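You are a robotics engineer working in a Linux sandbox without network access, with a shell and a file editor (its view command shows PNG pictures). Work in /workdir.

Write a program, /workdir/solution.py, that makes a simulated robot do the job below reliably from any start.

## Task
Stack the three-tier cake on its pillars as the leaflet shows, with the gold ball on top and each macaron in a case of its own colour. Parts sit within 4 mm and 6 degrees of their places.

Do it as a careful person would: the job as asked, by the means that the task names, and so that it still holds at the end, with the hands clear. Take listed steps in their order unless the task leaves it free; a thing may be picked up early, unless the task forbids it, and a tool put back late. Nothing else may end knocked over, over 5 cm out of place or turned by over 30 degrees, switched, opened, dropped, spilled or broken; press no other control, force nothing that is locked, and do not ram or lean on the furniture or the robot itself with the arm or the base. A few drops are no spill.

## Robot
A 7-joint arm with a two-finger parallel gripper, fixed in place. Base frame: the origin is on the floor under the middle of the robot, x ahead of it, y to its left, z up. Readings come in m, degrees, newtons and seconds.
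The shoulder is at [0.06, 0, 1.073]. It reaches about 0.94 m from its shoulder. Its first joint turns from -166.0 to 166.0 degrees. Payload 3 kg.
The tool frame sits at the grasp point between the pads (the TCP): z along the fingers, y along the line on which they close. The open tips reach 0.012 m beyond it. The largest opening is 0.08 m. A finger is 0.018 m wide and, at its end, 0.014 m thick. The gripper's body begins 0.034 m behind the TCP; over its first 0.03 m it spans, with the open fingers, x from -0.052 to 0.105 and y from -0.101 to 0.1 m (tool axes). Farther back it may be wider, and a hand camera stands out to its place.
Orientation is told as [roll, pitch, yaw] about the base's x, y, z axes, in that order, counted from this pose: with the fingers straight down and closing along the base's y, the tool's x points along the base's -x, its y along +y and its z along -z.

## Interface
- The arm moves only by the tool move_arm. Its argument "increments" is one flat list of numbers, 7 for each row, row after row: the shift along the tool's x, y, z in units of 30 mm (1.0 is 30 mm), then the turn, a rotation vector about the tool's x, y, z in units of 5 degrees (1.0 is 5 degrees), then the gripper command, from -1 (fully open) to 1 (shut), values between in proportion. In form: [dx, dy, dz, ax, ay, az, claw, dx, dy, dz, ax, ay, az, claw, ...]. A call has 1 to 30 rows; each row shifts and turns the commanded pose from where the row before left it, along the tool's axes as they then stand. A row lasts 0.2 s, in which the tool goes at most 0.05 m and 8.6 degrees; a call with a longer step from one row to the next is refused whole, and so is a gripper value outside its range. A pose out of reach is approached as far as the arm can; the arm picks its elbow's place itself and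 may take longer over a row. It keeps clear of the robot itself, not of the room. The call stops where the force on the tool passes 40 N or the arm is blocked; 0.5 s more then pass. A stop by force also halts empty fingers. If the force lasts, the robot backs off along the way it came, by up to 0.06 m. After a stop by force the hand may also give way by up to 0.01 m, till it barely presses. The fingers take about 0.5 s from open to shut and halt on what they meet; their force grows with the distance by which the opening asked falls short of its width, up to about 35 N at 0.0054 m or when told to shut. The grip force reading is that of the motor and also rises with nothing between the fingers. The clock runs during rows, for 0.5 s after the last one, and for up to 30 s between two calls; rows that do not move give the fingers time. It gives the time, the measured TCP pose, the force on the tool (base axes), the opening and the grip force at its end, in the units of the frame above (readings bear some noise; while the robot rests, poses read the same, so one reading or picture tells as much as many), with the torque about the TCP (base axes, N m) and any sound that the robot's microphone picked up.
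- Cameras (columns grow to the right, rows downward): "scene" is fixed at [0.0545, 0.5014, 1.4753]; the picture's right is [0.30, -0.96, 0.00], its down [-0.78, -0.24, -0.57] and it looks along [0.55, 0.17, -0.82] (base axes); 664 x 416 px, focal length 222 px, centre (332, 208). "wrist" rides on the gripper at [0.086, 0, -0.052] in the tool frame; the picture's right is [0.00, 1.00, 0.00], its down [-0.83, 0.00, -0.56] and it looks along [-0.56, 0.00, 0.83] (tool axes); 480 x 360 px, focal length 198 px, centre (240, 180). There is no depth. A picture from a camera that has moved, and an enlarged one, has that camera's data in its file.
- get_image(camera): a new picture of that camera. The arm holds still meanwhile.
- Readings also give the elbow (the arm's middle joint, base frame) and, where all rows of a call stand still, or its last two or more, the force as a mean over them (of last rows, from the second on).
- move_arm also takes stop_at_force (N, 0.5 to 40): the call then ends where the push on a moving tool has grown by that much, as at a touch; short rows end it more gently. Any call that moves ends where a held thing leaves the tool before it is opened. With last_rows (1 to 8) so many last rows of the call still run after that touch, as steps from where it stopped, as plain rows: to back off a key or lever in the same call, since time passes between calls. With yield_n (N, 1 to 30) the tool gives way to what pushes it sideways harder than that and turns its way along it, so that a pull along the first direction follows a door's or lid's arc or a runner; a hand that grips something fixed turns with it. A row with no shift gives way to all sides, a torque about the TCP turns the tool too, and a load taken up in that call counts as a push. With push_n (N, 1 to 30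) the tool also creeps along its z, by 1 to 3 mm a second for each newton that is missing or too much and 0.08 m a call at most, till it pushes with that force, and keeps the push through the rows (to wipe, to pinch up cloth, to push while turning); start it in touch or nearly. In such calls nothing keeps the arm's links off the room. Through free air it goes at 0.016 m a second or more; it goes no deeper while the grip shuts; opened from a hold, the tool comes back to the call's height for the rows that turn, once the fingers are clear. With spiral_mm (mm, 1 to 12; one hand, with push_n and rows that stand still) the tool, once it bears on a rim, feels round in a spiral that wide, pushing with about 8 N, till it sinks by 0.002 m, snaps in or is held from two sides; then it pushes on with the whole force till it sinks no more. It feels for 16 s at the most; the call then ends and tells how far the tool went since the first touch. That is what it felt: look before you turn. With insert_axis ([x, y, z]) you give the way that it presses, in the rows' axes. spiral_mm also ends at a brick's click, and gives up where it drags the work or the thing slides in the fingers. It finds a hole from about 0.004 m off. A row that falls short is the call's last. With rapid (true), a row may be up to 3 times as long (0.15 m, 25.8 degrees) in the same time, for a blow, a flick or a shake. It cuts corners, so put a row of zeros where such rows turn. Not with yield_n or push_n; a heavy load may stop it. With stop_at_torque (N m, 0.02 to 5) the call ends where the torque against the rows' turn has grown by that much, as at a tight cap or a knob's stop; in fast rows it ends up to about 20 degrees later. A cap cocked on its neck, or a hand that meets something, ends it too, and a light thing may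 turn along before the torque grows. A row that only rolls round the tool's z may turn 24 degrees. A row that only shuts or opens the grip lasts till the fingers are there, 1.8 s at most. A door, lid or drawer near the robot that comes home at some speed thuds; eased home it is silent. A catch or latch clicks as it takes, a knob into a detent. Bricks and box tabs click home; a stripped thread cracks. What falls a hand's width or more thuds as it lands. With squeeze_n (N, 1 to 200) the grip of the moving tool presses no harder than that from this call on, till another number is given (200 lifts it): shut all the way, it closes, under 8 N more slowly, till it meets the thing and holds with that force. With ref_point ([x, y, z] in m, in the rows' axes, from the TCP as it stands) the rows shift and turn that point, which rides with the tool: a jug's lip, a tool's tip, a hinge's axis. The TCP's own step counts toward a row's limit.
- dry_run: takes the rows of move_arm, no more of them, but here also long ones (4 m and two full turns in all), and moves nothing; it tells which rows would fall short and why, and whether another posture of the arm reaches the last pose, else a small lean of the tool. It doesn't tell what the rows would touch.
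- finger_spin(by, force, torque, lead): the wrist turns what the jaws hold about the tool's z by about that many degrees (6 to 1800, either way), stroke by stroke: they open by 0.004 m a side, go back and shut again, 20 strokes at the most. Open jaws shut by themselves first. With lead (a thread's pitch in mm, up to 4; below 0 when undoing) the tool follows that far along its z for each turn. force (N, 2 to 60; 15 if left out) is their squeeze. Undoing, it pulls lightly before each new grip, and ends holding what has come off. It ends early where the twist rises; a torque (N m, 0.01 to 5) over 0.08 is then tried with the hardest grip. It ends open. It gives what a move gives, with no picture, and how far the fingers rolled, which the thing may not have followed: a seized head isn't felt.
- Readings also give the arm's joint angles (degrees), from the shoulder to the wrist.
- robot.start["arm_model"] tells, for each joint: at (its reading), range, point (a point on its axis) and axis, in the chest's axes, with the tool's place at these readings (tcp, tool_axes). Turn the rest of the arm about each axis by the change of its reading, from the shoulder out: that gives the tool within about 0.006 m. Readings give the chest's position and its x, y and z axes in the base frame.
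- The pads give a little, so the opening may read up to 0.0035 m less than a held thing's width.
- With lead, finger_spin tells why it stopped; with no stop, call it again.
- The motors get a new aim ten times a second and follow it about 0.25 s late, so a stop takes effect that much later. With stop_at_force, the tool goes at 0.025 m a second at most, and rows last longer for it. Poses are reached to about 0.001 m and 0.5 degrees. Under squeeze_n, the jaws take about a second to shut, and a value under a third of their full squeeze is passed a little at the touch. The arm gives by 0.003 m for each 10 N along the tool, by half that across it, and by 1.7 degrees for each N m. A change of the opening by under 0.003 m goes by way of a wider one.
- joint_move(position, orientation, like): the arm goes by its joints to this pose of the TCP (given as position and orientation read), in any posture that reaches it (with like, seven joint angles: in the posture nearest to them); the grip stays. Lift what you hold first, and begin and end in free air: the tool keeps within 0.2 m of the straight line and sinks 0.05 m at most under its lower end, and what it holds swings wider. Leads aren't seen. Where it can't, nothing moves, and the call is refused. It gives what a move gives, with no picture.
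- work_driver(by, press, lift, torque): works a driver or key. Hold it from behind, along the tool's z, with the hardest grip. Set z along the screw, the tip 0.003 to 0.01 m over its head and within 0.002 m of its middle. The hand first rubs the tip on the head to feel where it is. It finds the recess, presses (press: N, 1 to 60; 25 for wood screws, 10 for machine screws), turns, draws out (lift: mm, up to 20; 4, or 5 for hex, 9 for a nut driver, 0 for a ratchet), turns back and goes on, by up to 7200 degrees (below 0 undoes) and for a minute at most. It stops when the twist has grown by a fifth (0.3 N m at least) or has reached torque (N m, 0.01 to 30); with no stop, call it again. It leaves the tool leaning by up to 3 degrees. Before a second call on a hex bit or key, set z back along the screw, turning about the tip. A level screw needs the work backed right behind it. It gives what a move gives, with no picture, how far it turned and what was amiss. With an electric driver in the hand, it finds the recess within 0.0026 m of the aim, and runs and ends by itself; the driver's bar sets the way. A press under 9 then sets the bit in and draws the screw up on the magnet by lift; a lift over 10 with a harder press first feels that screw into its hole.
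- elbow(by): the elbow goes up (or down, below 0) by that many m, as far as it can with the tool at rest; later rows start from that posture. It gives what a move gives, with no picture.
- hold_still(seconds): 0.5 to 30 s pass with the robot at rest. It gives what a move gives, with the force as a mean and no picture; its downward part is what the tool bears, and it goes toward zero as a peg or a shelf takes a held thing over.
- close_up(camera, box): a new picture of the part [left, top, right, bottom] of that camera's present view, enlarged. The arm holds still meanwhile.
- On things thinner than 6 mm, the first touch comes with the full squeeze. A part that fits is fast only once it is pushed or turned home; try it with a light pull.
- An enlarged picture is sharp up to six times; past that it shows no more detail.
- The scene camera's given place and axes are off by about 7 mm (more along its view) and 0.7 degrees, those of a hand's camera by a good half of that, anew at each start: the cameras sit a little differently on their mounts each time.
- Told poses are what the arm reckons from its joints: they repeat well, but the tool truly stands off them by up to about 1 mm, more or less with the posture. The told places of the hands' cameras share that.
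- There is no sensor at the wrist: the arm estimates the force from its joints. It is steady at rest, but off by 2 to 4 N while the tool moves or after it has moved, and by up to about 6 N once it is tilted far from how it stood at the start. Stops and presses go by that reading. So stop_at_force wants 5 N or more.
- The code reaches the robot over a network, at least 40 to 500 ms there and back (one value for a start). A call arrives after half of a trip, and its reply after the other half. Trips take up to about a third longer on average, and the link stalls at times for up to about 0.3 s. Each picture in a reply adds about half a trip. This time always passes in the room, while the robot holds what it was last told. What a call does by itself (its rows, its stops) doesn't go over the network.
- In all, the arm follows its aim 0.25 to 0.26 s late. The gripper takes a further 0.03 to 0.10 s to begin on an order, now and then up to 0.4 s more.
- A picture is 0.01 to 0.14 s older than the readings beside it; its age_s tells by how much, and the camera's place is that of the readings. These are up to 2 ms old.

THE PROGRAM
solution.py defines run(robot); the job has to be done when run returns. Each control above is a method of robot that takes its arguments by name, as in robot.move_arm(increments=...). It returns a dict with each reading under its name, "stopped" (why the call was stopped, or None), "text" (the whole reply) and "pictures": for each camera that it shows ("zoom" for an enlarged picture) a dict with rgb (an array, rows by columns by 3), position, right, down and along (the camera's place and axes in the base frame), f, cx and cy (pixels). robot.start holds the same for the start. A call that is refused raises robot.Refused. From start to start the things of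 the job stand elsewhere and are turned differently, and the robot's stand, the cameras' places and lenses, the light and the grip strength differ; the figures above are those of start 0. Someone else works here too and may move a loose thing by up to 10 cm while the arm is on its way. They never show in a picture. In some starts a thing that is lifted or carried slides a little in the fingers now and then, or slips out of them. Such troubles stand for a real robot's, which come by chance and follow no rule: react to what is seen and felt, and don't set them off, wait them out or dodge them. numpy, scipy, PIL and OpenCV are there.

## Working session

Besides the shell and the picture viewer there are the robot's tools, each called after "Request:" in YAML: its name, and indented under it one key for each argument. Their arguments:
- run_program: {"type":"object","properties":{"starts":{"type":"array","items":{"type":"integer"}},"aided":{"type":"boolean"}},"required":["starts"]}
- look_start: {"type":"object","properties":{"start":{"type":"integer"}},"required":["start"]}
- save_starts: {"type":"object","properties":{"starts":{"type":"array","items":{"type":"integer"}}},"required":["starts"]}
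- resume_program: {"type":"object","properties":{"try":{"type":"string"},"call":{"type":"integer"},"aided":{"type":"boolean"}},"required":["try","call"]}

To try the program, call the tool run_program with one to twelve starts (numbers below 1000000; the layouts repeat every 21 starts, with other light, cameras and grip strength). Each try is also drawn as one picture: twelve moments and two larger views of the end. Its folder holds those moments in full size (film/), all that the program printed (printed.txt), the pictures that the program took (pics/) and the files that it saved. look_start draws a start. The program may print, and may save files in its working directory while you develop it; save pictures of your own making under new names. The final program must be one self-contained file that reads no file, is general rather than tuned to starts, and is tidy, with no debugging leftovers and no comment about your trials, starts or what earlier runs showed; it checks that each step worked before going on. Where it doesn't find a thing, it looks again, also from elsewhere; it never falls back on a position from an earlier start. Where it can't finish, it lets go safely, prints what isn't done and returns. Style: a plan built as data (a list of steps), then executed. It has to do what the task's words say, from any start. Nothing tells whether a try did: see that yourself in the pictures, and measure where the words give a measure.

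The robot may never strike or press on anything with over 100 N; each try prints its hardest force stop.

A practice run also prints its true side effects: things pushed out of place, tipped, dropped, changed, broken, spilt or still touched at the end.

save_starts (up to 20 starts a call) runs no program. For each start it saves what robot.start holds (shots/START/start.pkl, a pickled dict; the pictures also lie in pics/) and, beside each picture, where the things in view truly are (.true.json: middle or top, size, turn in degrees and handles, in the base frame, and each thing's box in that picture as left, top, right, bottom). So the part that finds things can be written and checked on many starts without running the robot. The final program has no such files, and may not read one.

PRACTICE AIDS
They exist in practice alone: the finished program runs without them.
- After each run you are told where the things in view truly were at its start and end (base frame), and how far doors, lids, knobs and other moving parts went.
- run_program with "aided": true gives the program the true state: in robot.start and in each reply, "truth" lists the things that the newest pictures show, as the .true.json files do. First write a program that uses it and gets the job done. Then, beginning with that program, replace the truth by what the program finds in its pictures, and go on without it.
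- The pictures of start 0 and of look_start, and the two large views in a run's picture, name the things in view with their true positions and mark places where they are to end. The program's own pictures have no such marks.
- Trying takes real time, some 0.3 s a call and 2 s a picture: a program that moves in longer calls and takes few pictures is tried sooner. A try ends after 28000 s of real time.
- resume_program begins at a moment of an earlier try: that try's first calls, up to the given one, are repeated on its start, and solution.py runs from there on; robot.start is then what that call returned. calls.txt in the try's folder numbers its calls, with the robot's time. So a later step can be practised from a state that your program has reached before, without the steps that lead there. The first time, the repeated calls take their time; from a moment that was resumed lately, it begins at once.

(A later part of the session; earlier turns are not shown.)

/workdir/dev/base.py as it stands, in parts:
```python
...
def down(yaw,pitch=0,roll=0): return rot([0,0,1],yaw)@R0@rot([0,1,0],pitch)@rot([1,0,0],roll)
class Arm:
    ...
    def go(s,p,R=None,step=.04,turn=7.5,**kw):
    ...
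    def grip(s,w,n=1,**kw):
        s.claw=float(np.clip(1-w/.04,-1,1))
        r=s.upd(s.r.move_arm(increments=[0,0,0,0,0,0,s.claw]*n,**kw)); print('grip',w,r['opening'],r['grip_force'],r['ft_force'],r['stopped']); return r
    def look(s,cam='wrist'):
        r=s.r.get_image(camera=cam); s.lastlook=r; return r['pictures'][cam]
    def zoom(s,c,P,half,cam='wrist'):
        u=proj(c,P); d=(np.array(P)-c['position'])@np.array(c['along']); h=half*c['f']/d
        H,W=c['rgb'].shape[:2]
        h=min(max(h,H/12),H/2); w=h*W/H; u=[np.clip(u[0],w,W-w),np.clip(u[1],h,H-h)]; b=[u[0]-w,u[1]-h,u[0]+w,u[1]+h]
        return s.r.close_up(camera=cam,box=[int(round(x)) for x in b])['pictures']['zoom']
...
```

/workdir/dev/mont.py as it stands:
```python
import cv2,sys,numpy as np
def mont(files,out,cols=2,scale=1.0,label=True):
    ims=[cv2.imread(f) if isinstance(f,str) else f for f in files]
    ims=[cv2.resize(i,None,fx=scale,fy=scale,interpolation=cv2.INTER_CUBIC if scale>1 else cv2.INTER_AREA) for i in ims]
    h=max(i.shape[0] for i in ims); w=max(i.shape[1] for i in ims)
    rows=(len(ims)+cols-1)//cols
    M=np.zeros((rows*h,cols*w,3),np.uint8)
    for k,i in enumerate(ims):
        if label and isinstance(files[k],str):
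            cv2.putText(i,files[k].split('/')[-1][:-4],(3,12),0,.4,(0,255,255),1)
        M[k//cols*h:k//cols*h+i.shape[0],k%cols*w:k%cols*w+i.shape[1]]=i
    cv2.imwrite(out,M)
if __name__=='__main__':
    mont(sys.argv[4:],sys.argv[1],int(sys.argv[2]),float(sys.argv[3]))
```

View /tmp/a.png

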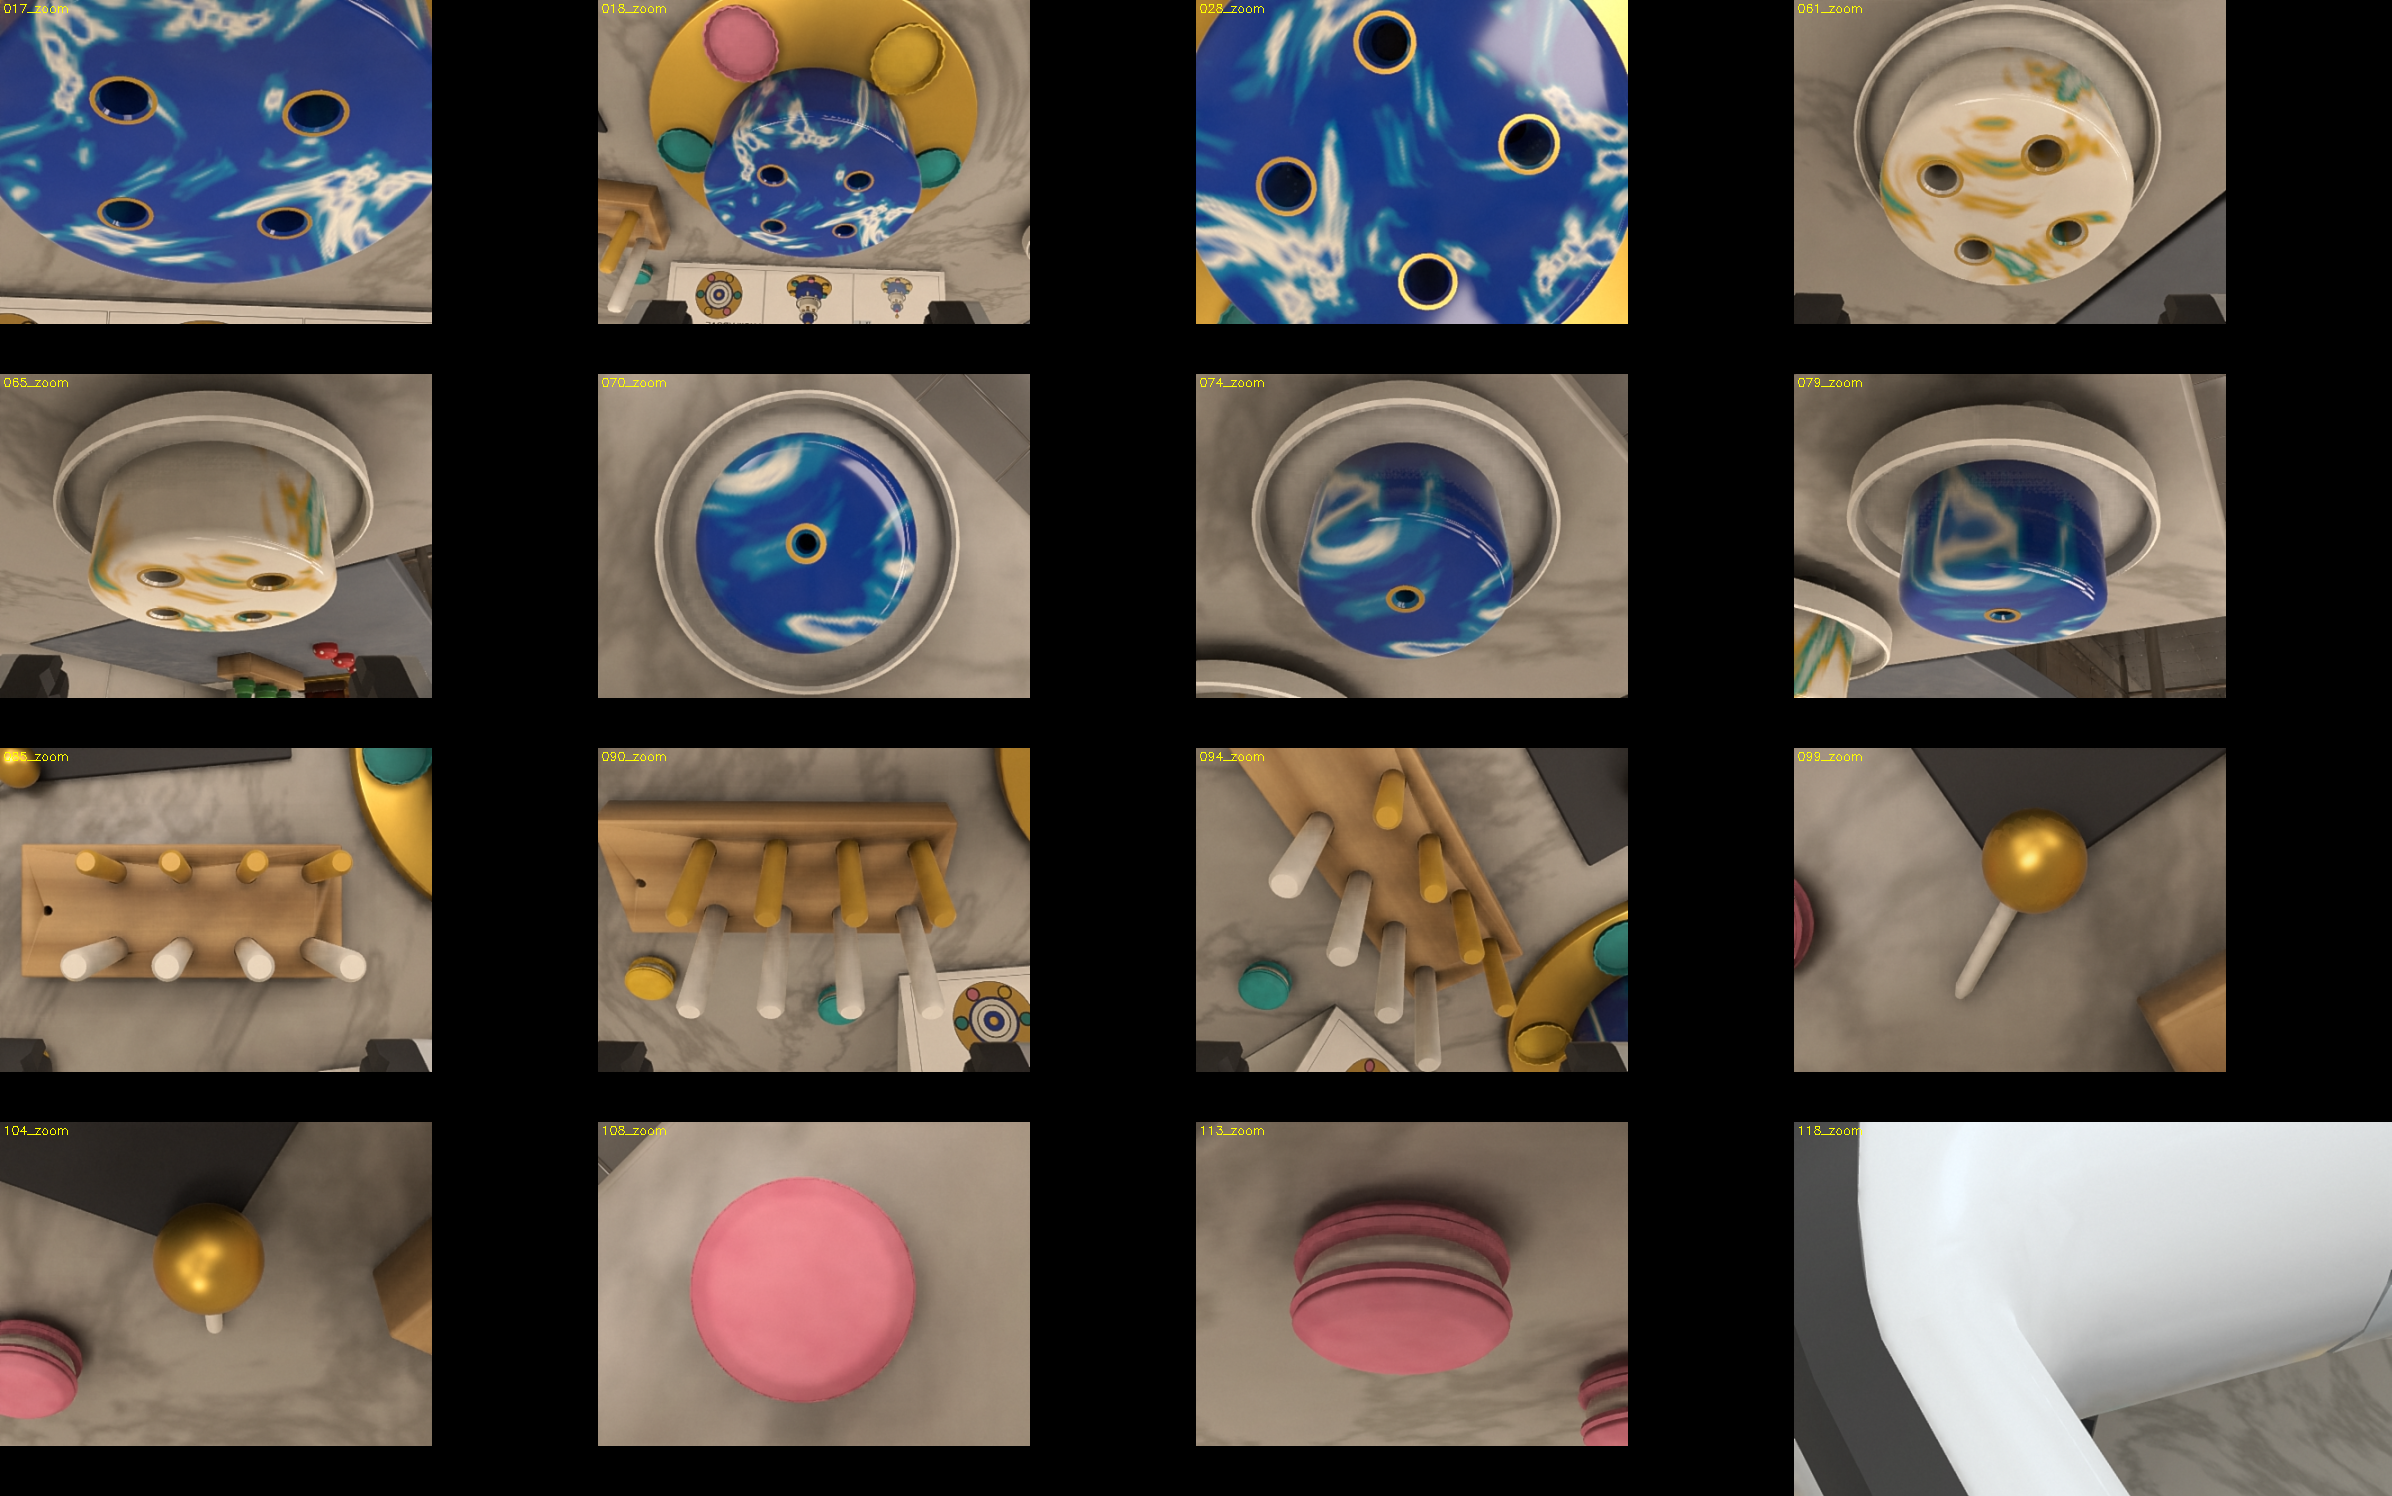

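View /tmp/b.png

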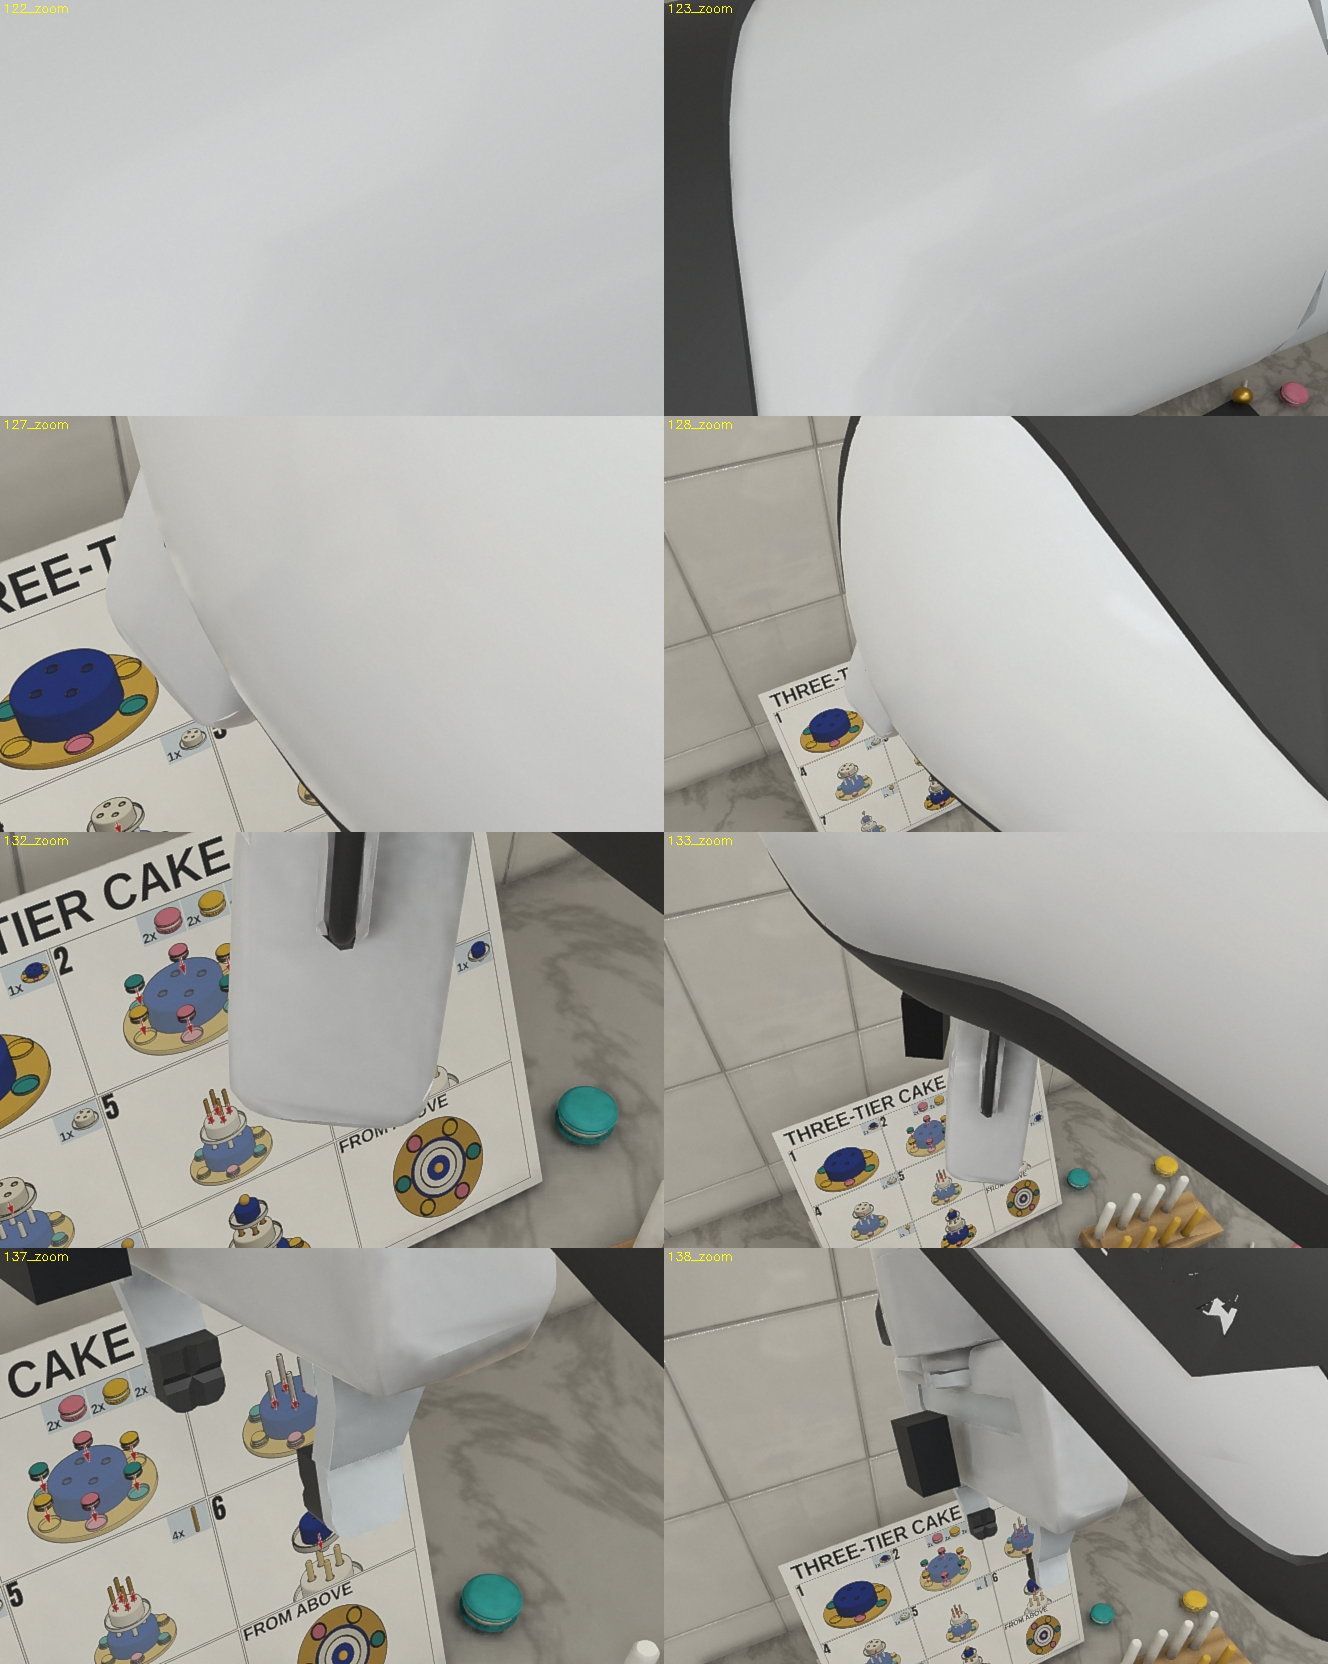

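```bash
cd /workdir; cat > dev/util.py <<'E'
import json,glob,cv2,numpy as np
from scipy.spatial.transform import Rotation as Rot
def load(f):
    c=json.load(open(f[:-4]+'.json')); c={k:(np.array(v) if isinstance(v,list) else v) for k,v in c.items()}
    c['rgb']=cv2.imread(f)[:,:,::-1].copy(); c['file']=f; return c
def axes(c):
    A=np.stack([c['right'],c['down'],c['along']],1); u,_,v=np.linalg.svd(A); return u@v
def fix(c,x):
    A=axes(c); d=dict(c); d['position']=c['position']+A@x[:3]; B=A@Rot.from_rotvec(x[3:6]).as_matrix()
    d['right'],d['down'],d['along']=B.T; return d
def proj(c,P):
    d=np.array(P,float)-c['position']; z=d@c['along']
    return np.stack([c['cx']+c['f']*(d@c['right'])/z,c['cy']+c['f']*(d@c['down'])/z],-1)
def ray(c,u):
    u=np.array(u,float); d=(u[...,:1]-c['cx'])/c['f']*c['right']+(u[...,1:]-c['cy'])/c['f']*c['down']+c['along']; return d/np.linalg.norm(d,axis=-1,keepdims=True)
def onz(c,u,z):
    d=ray(c,u); return c['position']+d*((z-c['position'][2])/d[...,2:])
E
cat > dev/ba.py <<'E'
import sys; sys.path.insert(0,'dev')
from util import *
from scipy.optimize import least_squares
fs=sorted(glob.glob('runs/005_start0/pics/*zoom.png'))
C=[load(f) for f in fs[0:18:2]]
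S=np.array([.325,.438,.812])+np.array([[.048,0,0],[0,.048,0],[-.048,0,0],[0,-.048,0]])
def rings(c):
    im=c['rgb'].astype(float); m=((im[...,0]-im[...,2])>40).astype(np.uint8)
    cs,h=cv2.findContours(m,cv2.RETR_CCOMP,cv2.CHAIN_APPROX_NONE); out=[]
    for k,q in enumerate(cs):
        if h[0][k][3]>=0 and len(q)>60:
            e=cv2.fitEllipse(cs[h[0][k][3]]); e2=cv2.fitEllipse(q)
            if np.hypot(*np.subtract(e[0],e2[0]))<3: out.append((cs[h[0][k][3]][:,0]+.5,q[:,0]+.5))
    return out
obs=[]
for i,c in enumerate(C):
    for o,n in rings(c):
        P=onz(c,o,.812).mean(0); obs.append((i,int(round((np.degrees(np.arctan2(P[1]-.438,P[0]-.325)))/90))%4,o,n))
        if i==0: print(P)
print(len(obs))
def res(x,show=False):
    out=[]
    for i,k,o,n in obs:
        c=fix(C[i],x[:6]); c['f']=c['f']*(1+x[17]); cen=np.r_[x[6+2*k:8+2*k]]
        r=[]
        for pts,rad in((o,x[15]),(n,x[16])):
            P=onz(c,pts[::6],x[14]); r.append(np.hypot(*(P[:,:2]-cen).T)-rad)
        out+=r
        if show:
            P=onz(c,o,x[14])[:,:2]; A=np.c_[2*P,np.ones(len(P))]; s=np.linalg.lstsq(A,(P**2).sum(1),rcond=None)[0]; print(i,k,np.round((s[:2]-cen)*1e3,2),end=' | ')
    return np.r_[np.concatenate(out)*1e3,x[17]*W]
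for W in (1e5,0):
    x=np.r_[np.zeros(6),S[:,:2].ravel(),.812,.013,.01,0]
    r=least_squares(res,x,x_scale=1e-3); x=r.x; print('cam mm',x[:3]*1e3,'deg',np.degrees(x[3:6]),'\n',x[6:14].reshape(4,2),x[14:],r.fun.std())
    if W: res(x,True); np.save('/tmp/cal0.npy',x[:6]); print()
E
python3 dev/ba.py
```

```text
[0.32749779 0.48467338 0.812     ]
[0.37322616 0.43859936 0.812     ]
[0.28133093 0.43893266 0.812     ]
[0.32716004 0.39286842 0.812     ]
36
cam mm [ 3.48108702 -1.83761686 -4.44016637] deg [-0.04106034 -0.42644764  0.13123581] 
 [[0.37177385 0.43828295]
 [0.32546524 0.48517002]
 [0.27859184 0.43891357]
 [0.32489158 0.39200208]] [8.12704391e-01 1.13191164e-02 9.69341880e-03 4.15793154e-09] 0.183330062415581
0 1 [-0.08 -0.16] | 0 0 [-0.03 -0.07] | 0 2 [-0.04 -0.18] | 0 3 [-0.02 -0.12] | 1 1 [0.03 0.04] | 1 0 [-0.07  0.15] | 1 2 [0.03 0.13] | 1 3 [-0.05  0.25] | 2 1 [-0.12 -0.15] | 2 0 [-0.31 -0.15] | 2 2 [-0.12 -0.13] | 2 3 [-0.32  0.  ] | 3 1 [ 0.24 -0.11] | 3 2 [ 0.18 -0.05] | 3 0 [ 0.12 -0.16] | 3 3 [ 0.15 -0.05] | 4 2 [-0.2  -0.14] | 4 1 [-0.21 -0.07] | 4 3 [-0.1  -0.03] | 4 0 [-0.15 -0.07] | 5 1 [0.09 0.02] | 5 2 [ 0.06 -0.06] | 5 0 [0.04 0.1 ] | 5 3 [0.02 0.08] | 6 0 [ 0.06 -0.  ] | 6 3 [ 0.07 -0.03] | 6 1 [0.03 0.05] | 6 2 [0.03 0.07] | 7 3 [-0.09 -0.09] | 7 0 [-0.18 -0.01] | 7 2 [-0.19 -0.06] | 7 1 [-0.17 -0.02] | 8 0 [ 0.06 -0.01] | 8 1 [0.02 0.04] | 8 3 [-0.02  0.04] | 8 2 [-0.08  0.1 ] | 
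cam mm [ 3.46176184 -1.87834838 -4.47387284] deg [-0.05282585 -0.42538278  0.12603667] 
 [[0.37140808 0.43829259]
 [0.3254612  0.48480408]
 [0.27894248 0.43890851]
 [0.32490162 0.39235444]] [0.81266832 0.0112323  0.00961909 0.00810097] 0.18288151228967484
```

```bash
cd /workdir; cat > dev/dims.py <<'E'
import sys; sys.path.insert(0,'dev')
from util import *
from scipy.ndimage import map_coordinates, gaussian_filter, maximum_filter
from scipy.optimize import minimize
cal=np.load('/tmp/cal0.npy')
def L(n,run='005_start0'):
    c=fix(load(f'runs/{run}/pics/{n:03d}_zoom.png'),cal); g=c['rgb'].astype(np.float32)
    c['gx']=np.stack([gaussian_filter(g[...,k],1,order=(0,1)) for k in range(3)],-1); c['gy']=np.stack([gaussian_filter(g[...,k],1,order=(1,0)) for k in range(3)],-1); return c
def score(C,cen,r,z,per=False):
    t=np.linspace(0,2*np.pi,180,endpoint=False); e=np.c_[np.cos(t),np.sin(t),0*t]; tg=np.c_[-np.sin(t),np.cos(t),0*t]; S=[]
    for c in C:
        P=np.r_[cen,z]+r*e; u=proj(c,P); T=proj(c,P+1e-4*tg)-u; T/=np.linalg.norm(T,axis=1)[:,None]
        m=(u-.5).astype(np.float32)
        gx=cv2.remap(c['gx'],m[None,:,0],m[None,:,1],cv2.INTER_LINEAR)[0]; gy=cv2.remap(c['gy'],m[None,:,0],m[None,:,1],cv2.INTER_LINEAR)[0]
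        S.append(np.sqrt(np.linalg.norm(gx*T[:,1:]-gy*T[:,:1],axis=1)).mean())
    return np.mean(S)
def hough(name,C,cen,rs,zs,seed,top=8):
    if seed is not None:
        best=None
        for dx in(-.0007,0,.0007):
          for dy in(-.0007,0,.0007):
            o=minimize(lambda x:-score(C,x[:2],x[2],x[3]),np.r_[cen[0]+dx,cen[1]+dy,seed],method='Nelder-Mead',options=dict(initial_simplex=np.r_[cen[0]+dx,cen[1]+dy,seed]+np.r_[np.zeros((1,4)),np.eye(4)*.0007],xatol=2e-5))
            if best is None or o.fun<best.fun: best=o
        cen=best.x[:2]; print(name,'seed',best.x.round(4))
    rs=np.arange(*rs,.00025); zs=np.arange(*zs,.0005)
    H=np.array([[score(C,cen,r,z) for r in rs] for z in zs]); pk=np.argwhere(H==maximum_filter(H,5)); pk=pk[np.argsort(-H[pk[:,0],pk[:,1]])][:top]
    print(name,[(round(float(rs[j])*1e3,1),round(float(zs[i]-.74)*1e3,1),round(float(H[i,j]),2)) for i,j in pk]); return cen
if __name__=='__main__':
    fs=[int(f[-12:-9]) for f in sorted(glob.glob('runs/005_start0/pics/*zoom.png'))]
    W=[L(n) for n in fs[1:18:2]]; Z=[L(n) for n in fs[0:18:2]]; B=np.array([.32518,.43859])
    hough('board',W,B,(.14,.165),(.738,.756),None,5)
    hough('cake',W,B,(.08,.1),(.745,.815),None,5)
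    hough('sock',Z,np.array([.37177,.43828]),(.006,.013),(.805,.815),None,5)
    c=W[0]
    im=c['rgb'][:,:,::-1].copy()
    xs=np.arange(-.17,.17,.0005); G=np.stack(np.meshgrid(B[0]+xs,B[1]-xs),-1); G=np.dstack([G,np.full(G.shape[:2],.757)]); u=(proj(c,G)-.5).astype(np.float32)
    cv2.imwrite('/tmp/a.png',cv2.remap(im,u[...,0],u[...,1],cv2.INTER_LINEAR))
    hough('mid',[L(61),L(65)],[.128,.736],(.05,.086),(.745,.812),[.082,.768],10)
    hough('top',[L(70),L(74),L(79)],[.028,.561],(.03,.062),(.745,.802),[.058,.768],10)
    hough('topsock',[L(70),L(74),L(79)],[.028,.561],(.002,.009),(.79,.803),[.007,.8],6)
    hough('mac',[L(108),L(113)],[.554,-.008],(.012,.022),(.74,.766),[.0205,.756],10)
E
python3 dev/dims.py
```

```text
board [(146.5, 12.0, 4.55), (140.0, 12.5, 1.99), (140.5, -2.0, 1.79), (163.5, 16.0, 1.02), (164.8, 15.0, 1.02)]
cake [(89.3, 68.5, 6.05), (94.0, 47.0, 3.38), (89.8, 13.0, 2.98), (91.0, 25.5, 2.91), (96.5, 28.5, 2.89)]
sock [(9.5, 72.5, 7.71), (11.5, 72.5, 7.22)]
mid seed [0.1278 0.7363 0.0819 0.7691]
mid [(58.5, 66.5, 4.82), (82.0, 29.0, 4.63), (80.3, 30.0, 4.4), (78.8, 28.5, 4.34), (82.0, 16.0, 3.89), (79.8, 26.5, 3.77), (78.3, 24.5, 3.47), (82.5, 20.5, 3.33), (83.8, 18.5, 3.06), (75.3, 21.5, 2.98)]
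top seed [0.0283 0.5619 0.058  0.769 ]
top [(58.0, 29.0, 5.6), (55.0, 28.5, 4.79), (36.3, 57.0, 4.41), (56.5, 30.0, 4.39), (58.3, 16.5, 4.28), (59.0, 25.5, 4.03), (56.3, 35.5, 3.97), (57.0, 27.5, 3.92), (33.8, 59.0, 3.9), (60.0, 22.0, 3.9)]
topsock seed [0.0282 0.5619 0.0046 0.8002]
topsock [(4.5, 60.0, 7.03), (6.5, 60.0, 6.54), (3.3, 58.5, 5.96), (4.8, 51.5, 4.4), (7.0, 50.0, 3.95), (3.5, 51.0, 3.9)]
mac seed [ 0.5535 -0.0076  0.0209  0.7572]
mac [(20.5, 20.0, 3.18), (20.8, 17.0, 3.16), (21.3, 13.5, 2.56), (21.8, 10.0, 2.41), (21.8, 8.0, 2.29), (16.8, 23.0, 2.04), (21.8, 6.0, 2.02), (19.3, 4.0, 1.96), (17.8, 17.0, 1.92), (17.8, 15.5, 1.9)]
```

View /tmp/a.png

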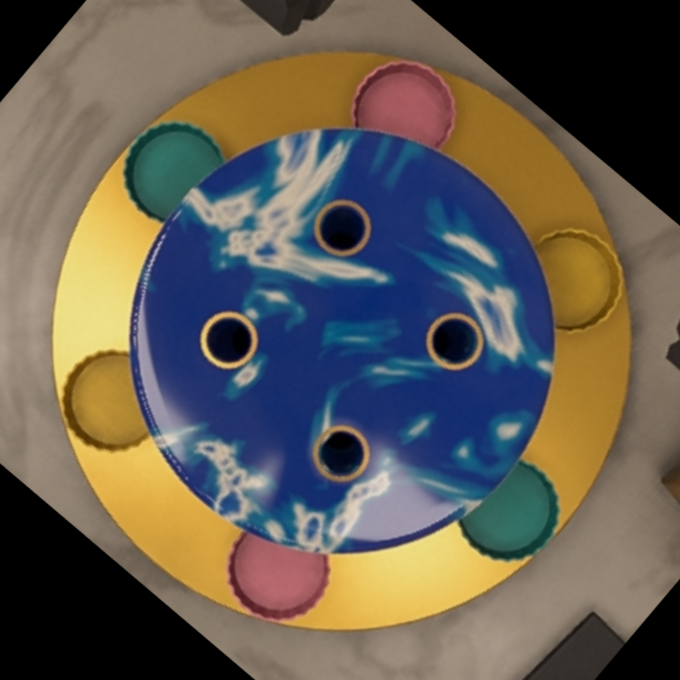

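```bash
cd /workdir; cat > dev/dims2.py <<'E'
import sys; sys.path.insert(0,'dev')
from dims import *
from mont import mont
fs=[int(f[-12:-9]) for f in sorted(glob.glob('runs/005_start0/pics/*zoom.png'))]
W=[L(n) for n in fs[1:18:2]]; B=np.array([.32518,.43859])
for a in (255,315,195):
    c=hough('case',W,B+.119*np.array([np.cos(np.radians(a)),np.sin(np.radians(a))]),(.018,.028),(.75,.768),[.025,.76],4); d=c-B; print(np.hypot(*d),np.degrees(np.arctan2(d[1],d[0])))
M=np.array([.1278,.7363])
for a in (6,96,186,276):
    c=hough('msock',[L(61),L(65)],M+.033*np.array([np.cos(np.radians(a+45)),np.sin(np.radians(a+45))]),(.006,.012),(.803,.812),[.0102,.808],3); d=c-M; print(np.hypot(*d),np.degrees(np.arctan2(d[1],d[0])))
for n,p,z,r in(('long',[.592,.363],.856,.006),('short',[.55,.328],.838,.005)):
    hough(n,[L(85),L(90),L(94)],p,(.003,.01),(z-.006,z+.003),[r,z],4)
def grid(c,O,e1,e2,n1,n2,s=.0002,stepmm=10):
    a=np.arange(n1[0],n1[1],s); b=np.arange(n2[1],n2[0],-s); A,Bq=np.meshgrid(a,b); G=O+A[...,None]*e1+Bq[...,None]*e2; u=(proj(c,G)-.5).astype(np.float32)
    im=cv2.remap(c['rgb'][:,:,::-1].copy(),u[...,0],u[...,1],cv2.INTER_CUBIC)
    for v in range(-300,300,stepmm):
        x=int((v/1e3-n1[0])/s); y=int((n2[1]-v/1e3)/s)
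        im[::4,x:x+1]=(0,255,0) if 0<=x else im[::4,x:x+1]; 
        if 0<=y: im[y:y+1,::4]=(0,255,0)
        cv2.putText(im,str(v),(x+1,10),0,.35,(0,0,255)); cv2.putText(im,str(v),(0,y-1),0,.35,(0,0,255))
    return im
c=L(21,'004_start0'); print(c['position'])
i1=grid(c,np.array([.0283,.5619,.74]),np.array([1.,0,0]),np.array([0,0,1.]),(-.065,.065),(-.01,.065))
c=L(99); P=np.array([.614,.144,.756]); i2=grid(c,P,np.array([1.,0,0]),np.array([0,1.,0]),(-.04,.06),(-.04,.035))
y=np.radians(130); e1=np.array([np.cos(y),np.sin(y),0]); e2=np.array([-np.sin(y),np.cos(y),0])
i3=grid(L(85),np.array([.586,.328,.772]),e1,e2,(-.14,.11),(-.06,.06),.0004,20)
i4=grid(L(90),np.array([.586,.328,.772]),e1,e2,(-.14,.11),(-.06,.06),.0004,20)
mont([i1,i2,i3,i4],'/tmp/a.png',2)
E
python3 dev/dims2.py
```

```text
case seed [0.2944 0.3255 0.0251 0.7584]
case [(25.0, 18.5, 5.66), (24.5, 11.0, 4.34), (22.5, 13.5, 4.15), (19.8, 10.0, 2.6)]
0.1171618047858799 -105.22309247640901
case seed [0.4078 0.3548 0.0253 0.7579]
case [(25.3, 18.0, 5.08), (23.3, 11.0, 3.53), (18.2, 27.5, 2.74)]
0.11773076374085882 -45.39948847552588
case seed [0.2118 0.4088 0.0249 0.7586]
case [(25.0, 18.5, 5.6), (23.0, 12.0, 3.96), (18.2, 14.5, 2.58)]
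0.1172360887490113 -165.2560928145651
msock seed [0.1494 0.7625 0.0107 0.8078]
msock [(7.3, 66.5, 6.64), (10.8, 68.0, 5.97), (8.5, 68.0, 5.29)]
0.03396281090500436 50.563132162908055
msock seed [0.1018 0.758  0.0106 0.808 ]
msock [(7.3, 66.5, 7.0), (10.5, 68.0, 5.82), (8.8, 68.5, 5.3)]
0.033889977735484265 140.08692970887557
msock seed [0.1061 0.7105 0.0105 0.8079]
msock [(7.3, 66.5, 6.59), (10.5, 68.0, 5.91), (8.5, 68.5, 4.79)]
0.033725044710648994 -129.9809757722736
msock seed [0.1543 0.7164 0.0095 0.8078]
msock [(7.5, 65.0, 5.56), (8.3, 67.0, 5.41), (9.5, 68.0, 5.36)]
0.0331361482282406 -36.88220519921722
long seed [0.5915 0.3627 0.0061 0.8561]
long [(6.0, 116.0, 5.04), (8.0, 114.0, 4.74), (3.0, 112.0, 1.35)]
short seed [0.5498 0.3286 0.0051 0.8381]
short [(5.0, 98.0, 4.11), (7.0, 95.5, 3.43), (9.5, 101.0, 1.84)]
[0.02431692 0.3755974  0.76568568]
```

View /tmp/a.png

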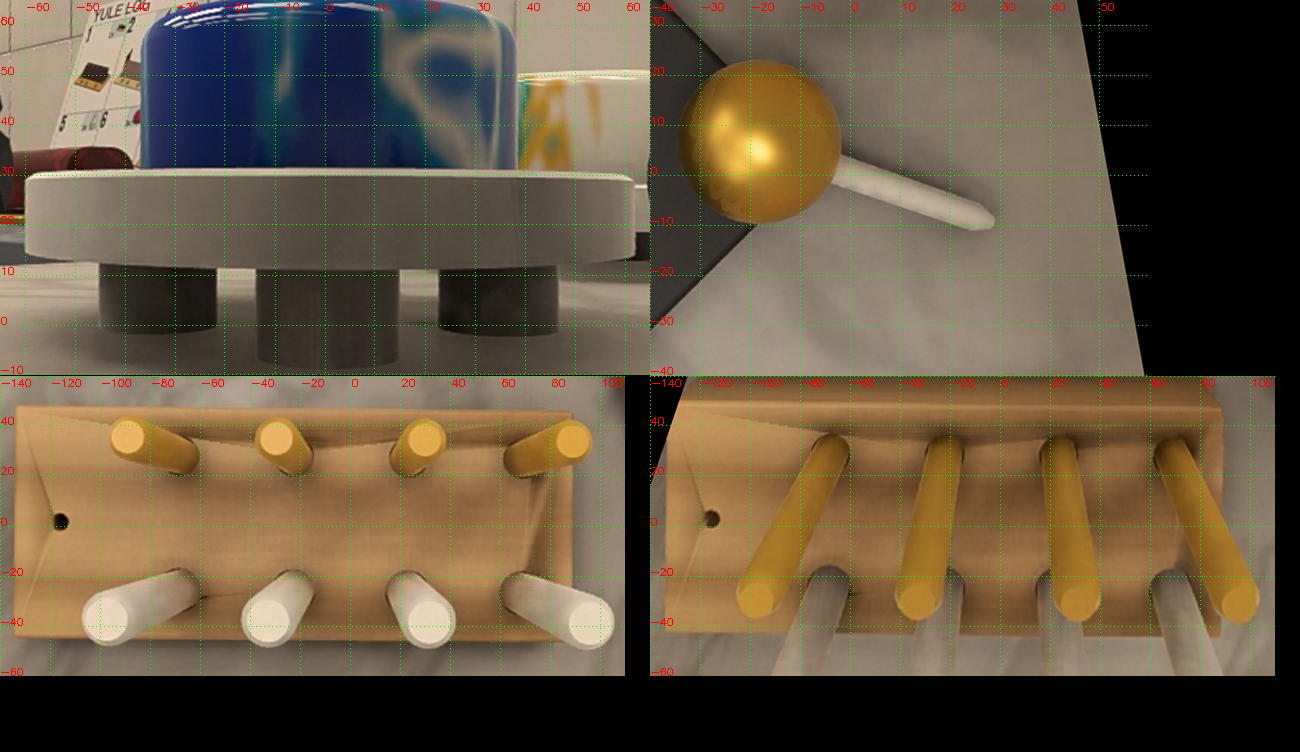

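```bash
cd /workdir; cat dev/base.py > solution.py; cat >> solution.py <<'E'
def run(robot):
    a=Arm(robot); a.verbose=False
    a.go([.45,.3,1.05],down(45,30))
    a.go([.45,.3,1.0],down(-45,0));robot.hold_still(seconds=.5)
    print(a.last['text'])
    for w,bs in ((.08,[[105,225,205,300],[290,225,390,300],[40,220,240,360]]),(.04,[[140,225,240,300],[255,225,355,300]]),(.0,[[195,225,295,300]])):
        a.grip(w,4)
        for b in bs: robot.close_up(camera='wrist',box=b)
    a.grip(.08,3)
    a.go([.5,-.2,1.15],down(-20,0))
    for yaw,pit in((-8,0),(82,0),(82,90)):
        a.go([.45,-.25,1.3],down(yaw,pit));robot.hold_still(seconds=.5); print(a.last['position'],a.last['orientation'])
        c=a.look('scene'); a.zoom(c,a.p+a.R[:,1]*.04,.02,'scene');a.zoom(c,a.p-a.R[:,2]*.09,.15,'scene')
E
```

```text
(no output)
```

Request:
run_program:
  starts: [0,3]

```text
start 0: the program ran to its end; ended at 29 s after 29 calls; force stops 0; side effects: none; picture: runs/006_start0/film.png
truly, at the start (base frame, m): middle tier middle [0.128, 0.736, 0.774], turned -84.0 degrees; top tier middle [0.028, 0.561, 0.77], turned -46.0 degrees; long pillar middle [0.562, 0.398, 0.801], turned 130.0 degrees; long pillar middle [0.592, 0.363, 0.801], turned 130.0 degrees; long pillar middle [0.621, 0.327, 0.801], turned 130.0 degrees; long pillar middle [0.65, 0.292, 0.801], turned 130.0 degrees; short pillar middle [0.521, 0.363, 0.792], turned 130.0 degrees; short pillar middle [0.55, 0.328, 0.792], turned 130.0 degrees; short pillar middle [0.58, 0.293, 0.792], turned 130.0 degrees; short pillar middle [0.609, 0.257, 0.792], turned 130.0 degrees; chocolate ball middle [0.614, 0.144, 0.754], turned -108.0 degrees; teal macaron middle [0.689, 0.448, 0.752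], turned 0.0 degrees; yellow macaron middle [0.441, 0.227, 0.757], turned -146.0 degrees; pink macaron middle [0.554, -0.008, 0.752], turned -42.0 degrees; teal macaron middle [0.458, 0.058, 0.752], turned -159.0 degrees; yellow macaron middle [0.77, 0.293, 0.752], turned -140.0 degrees
truly, at the end (base frame, m): middle tier middle [0.128, 0.736, 0.774], turned -84.0 degrees; top tier middle [0.028, 0.561, 0.77], turned -46.0 degrees; long pillar middle [0.562, 0.398, 0.801], turned 130.0 degrees; long pillar middle [0.592, 0.363, 0.801], turned 130.0 degrees; long pillar middle [0.621, 0.327, 0.801], turned 130.0 degrees; long pillar middle [0.65, 0.292, 0.801], turned 130.0 degrees; short pillar middle [0.521, 0.363, 0.792], turned 130.0 degrees; short pillar middle [0.55, 0.328, 0.792], turned 130.0 degrees; short pillar middle [0.58, 0.293, 0.792], turned 130.0 degrees; short pillar middle [0.609, 0.257, 0.792], turned 130.0 degrees; chocolate ball middle [0.614, 0.144, 0.754], turned -108.0 degrees; teal macaron middle [0.689, 0.448, 0.752], turned 0.0 degrees; yellow macaron middle [0.441, 0.227, 0.757], turned -146.0 degrees; pink macaron middle [0.554, -0.008, 0.752], turned -42.0 degrees; teal macaron middle [0.458, 0.058, 0.752], turned -159.0 degrees; yellow macaron middle [0.77, 0.293, 0.752], turned -140.0 degrees
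time_s: 5.5
position: [0.4512, 0.3003, 0.9991]
orientation: [0.1, -0.1, -45.5]
ft_force: [0.4, 1.2, 0.7]
ft_torque: [-0.03, -0.19, 0.14]
opening: 0.08
grip_force: 0.0
joint angles: [16.6, -4.4, 20.8, 134.8, 1.9, 49.2, 81.6]
elbow: [0.1019, 0.043, 1.3941]
joints allow a turn about the tool's z of: [40.0, -290.0]
chest position: [0.0001, -0.0, 1.073]
chest axes: [[1.0, 0.0, -0.0001], [0.0, 1.0, 0.0], [0.0001, 0.0, 1.0]]
grip 0.08 0.08 0.0 [0.8, 2.4, 1.6] None
grip 0.04 0.0402 0.0 [0.2, 1.6, 1.8] None
grip 0.0 0.0 27.3 [0.3, 1.7, 2.0] None
grip 0.08 0.08 0.0 [0.3, 1.9, 1.6] None
[0.4496, -0.2486, 1.2998] [-0.4, 0.1, -8.3]
[0.4508, -0.2503, 1.3] [0.0, -0.1, 82.2]
[0.4491, -0.2497, 1.3006] [-70.0, 90.0, 12.1]

start 3: the program ran to its end; ended at 32 s after 29 calls; force stops 0; side effects: none; picture: runs/006_start3/film.png
truly, at the start (base frame, m): middle tier middle [0.351, 0.565, 0.774], turned -59.0 degrees; top tier middle [0.202, 0.453, 0.77], turned -130.0 degrees; long pillar middle [0.755, 0.245, 0.801], turned 137.0 degrees; long pillar middle [0.789, 0.214, 0.801], turned 137.0 degrees; long pillar middle [0.822, 0.183, 0.801], turned 137.0 degrees; long pillar middle [0.856, 0.152, 0.801], turned 137.0 degrees; short pillar middle [0.718, 0.206, 0.792], turned 137.0 degrees; short pillar middle [0.752, 0.175, 0.792], turned 137.0 degrees; short pillar middle [0.786, 0.143, 0.792], turned 137.0 degrees; short pillar middle [0.819, 0.112, 0.792], turned 137.0 degrees; chocolate ball middle [0.776, 0.393, 0.751], turned 27.0 degrees; teal macaron middle [0.595, 0.13, 0.757], turned -176.0 degrees; yellow macaron middle [0.782, 0.056, 0.756], turned 50.0 degrees; pink macaron middle [0.734, -0.074, 0.752], turned 120.0 degrees; teal macaron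 middle [0.659, -0.002, 0.757], turned -162.0 degrees; yellow macaron middle [0.713, 0.038, 0.757], turned 127.0 degrees
truly, at the end (base frame, m): middle tier middle [0.351, 0.565, 0.774], turned -59.0 degrees; top tier middle [0.202, 0.453, 0.77], turned -130.0 degrees; long pillar middle [0.755, 0.245, 0.801], turned 137.0 degrees; long pillar middle [0.789, 0.214, 0.801], turned 137.0 degrees; long pillar middle [0.822, 0.183, 0.801], turned 137.0 degrees; long pillar middle [0.856, 0.152, 0.801], turned 137.0 degrees; short pillar middle [0.718, 0.206, 0.792], turned 137.0 degrees; short pillar middle [0.752, 0.175, 0.792], turned 137.0 degrees; short pillar middle [0.786, 0.143, 0.792], turned 137.0 degrees; short pillar middle [0.819, 0.112, 0.792], turned 137.0 degrees; chocolate ball middle [0.776, 0.393, 0.751], turned 27.0 degrees; teal macaron middle [0.595, 0.13, 0.757], turned -176.0 degrees; yellow macaron middle [0.782, 0.056, 0.756], turned 50.0 degrees; pink macaron middle [0.734, -0.074, 0.752], turned 120.0 degrees; teal macaron middle [0.659, -0.002, 0.757], turned -162.0 degrees; yellow macaron middle [0.713, 0.038, 0.757], turned 127.0 degrees
time_s: 5.5
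position: [0.4498, 0.2999, 1.0008]
orientation: [0.0, -0.1, -45.2]
ft_force: [-0.7, 0.0, 2.1]
ft_torque: [0.17, -0.12, 0.18]
opening: 0.08
grip_force: 0.0
joint angles: [32.2, -4.4, 5.4, 134.9, 0.4, 49.4, 82.5]
elbow: [0.1049, 0.037, 1.3939]
joints allow a turn about the tool's z of: [30.0, -290.0]
chest position: [-0.0002, -0.0001, 1.073]
chest axes: [[1.0, 0.0, 0.0], [0.0, 1.0, 0.0001], [0.0, -0.0001, 1.0]]
grip 0.08 0.08 0.1 [0.3, 0.9, -0.1] None
grip 0.04 0.04 0.1 [-0.3, 0.7, 0.2] None
grip 0.0 0.0 35.1 [-0.2, 0.4, -0.2] None
grip 0.08 0.08 0.1 [-0.6, 0.2, -0.3] None
[0.45, -0.2496, 1.3004] [0.0, 0.1, -8.1]
[0.45, -0.2494, 1.2999] [0.0, 0.0, 82.2]
[0.4506, -0.2487, 1.3002] [-121.7, 89.8, -40.0]
```

```bash
cd /workdir; python3 dev/mont.py /tmp/a.png 3 1 $(ls runs/006_start0/pics/*zoom.png | head -6); python3 dev/mont.py /tmp/b.png 2 1 $(ls runs/006_start3/pics/*zoom.png | tail -6); ls runs/006_start3/pics/*zoom.png | tail -6
```

```text
runs/006_start3/pics/021_zoom.png
runs/006_start3/pics/022_zoom.png
runs/006_start3/pics/027_zoom.png
runs/006_start3/pics/028_zoom.png
runs/006_start3/pics/032_zoom.png
runs/006_start3/pics/033_zoom.png
```

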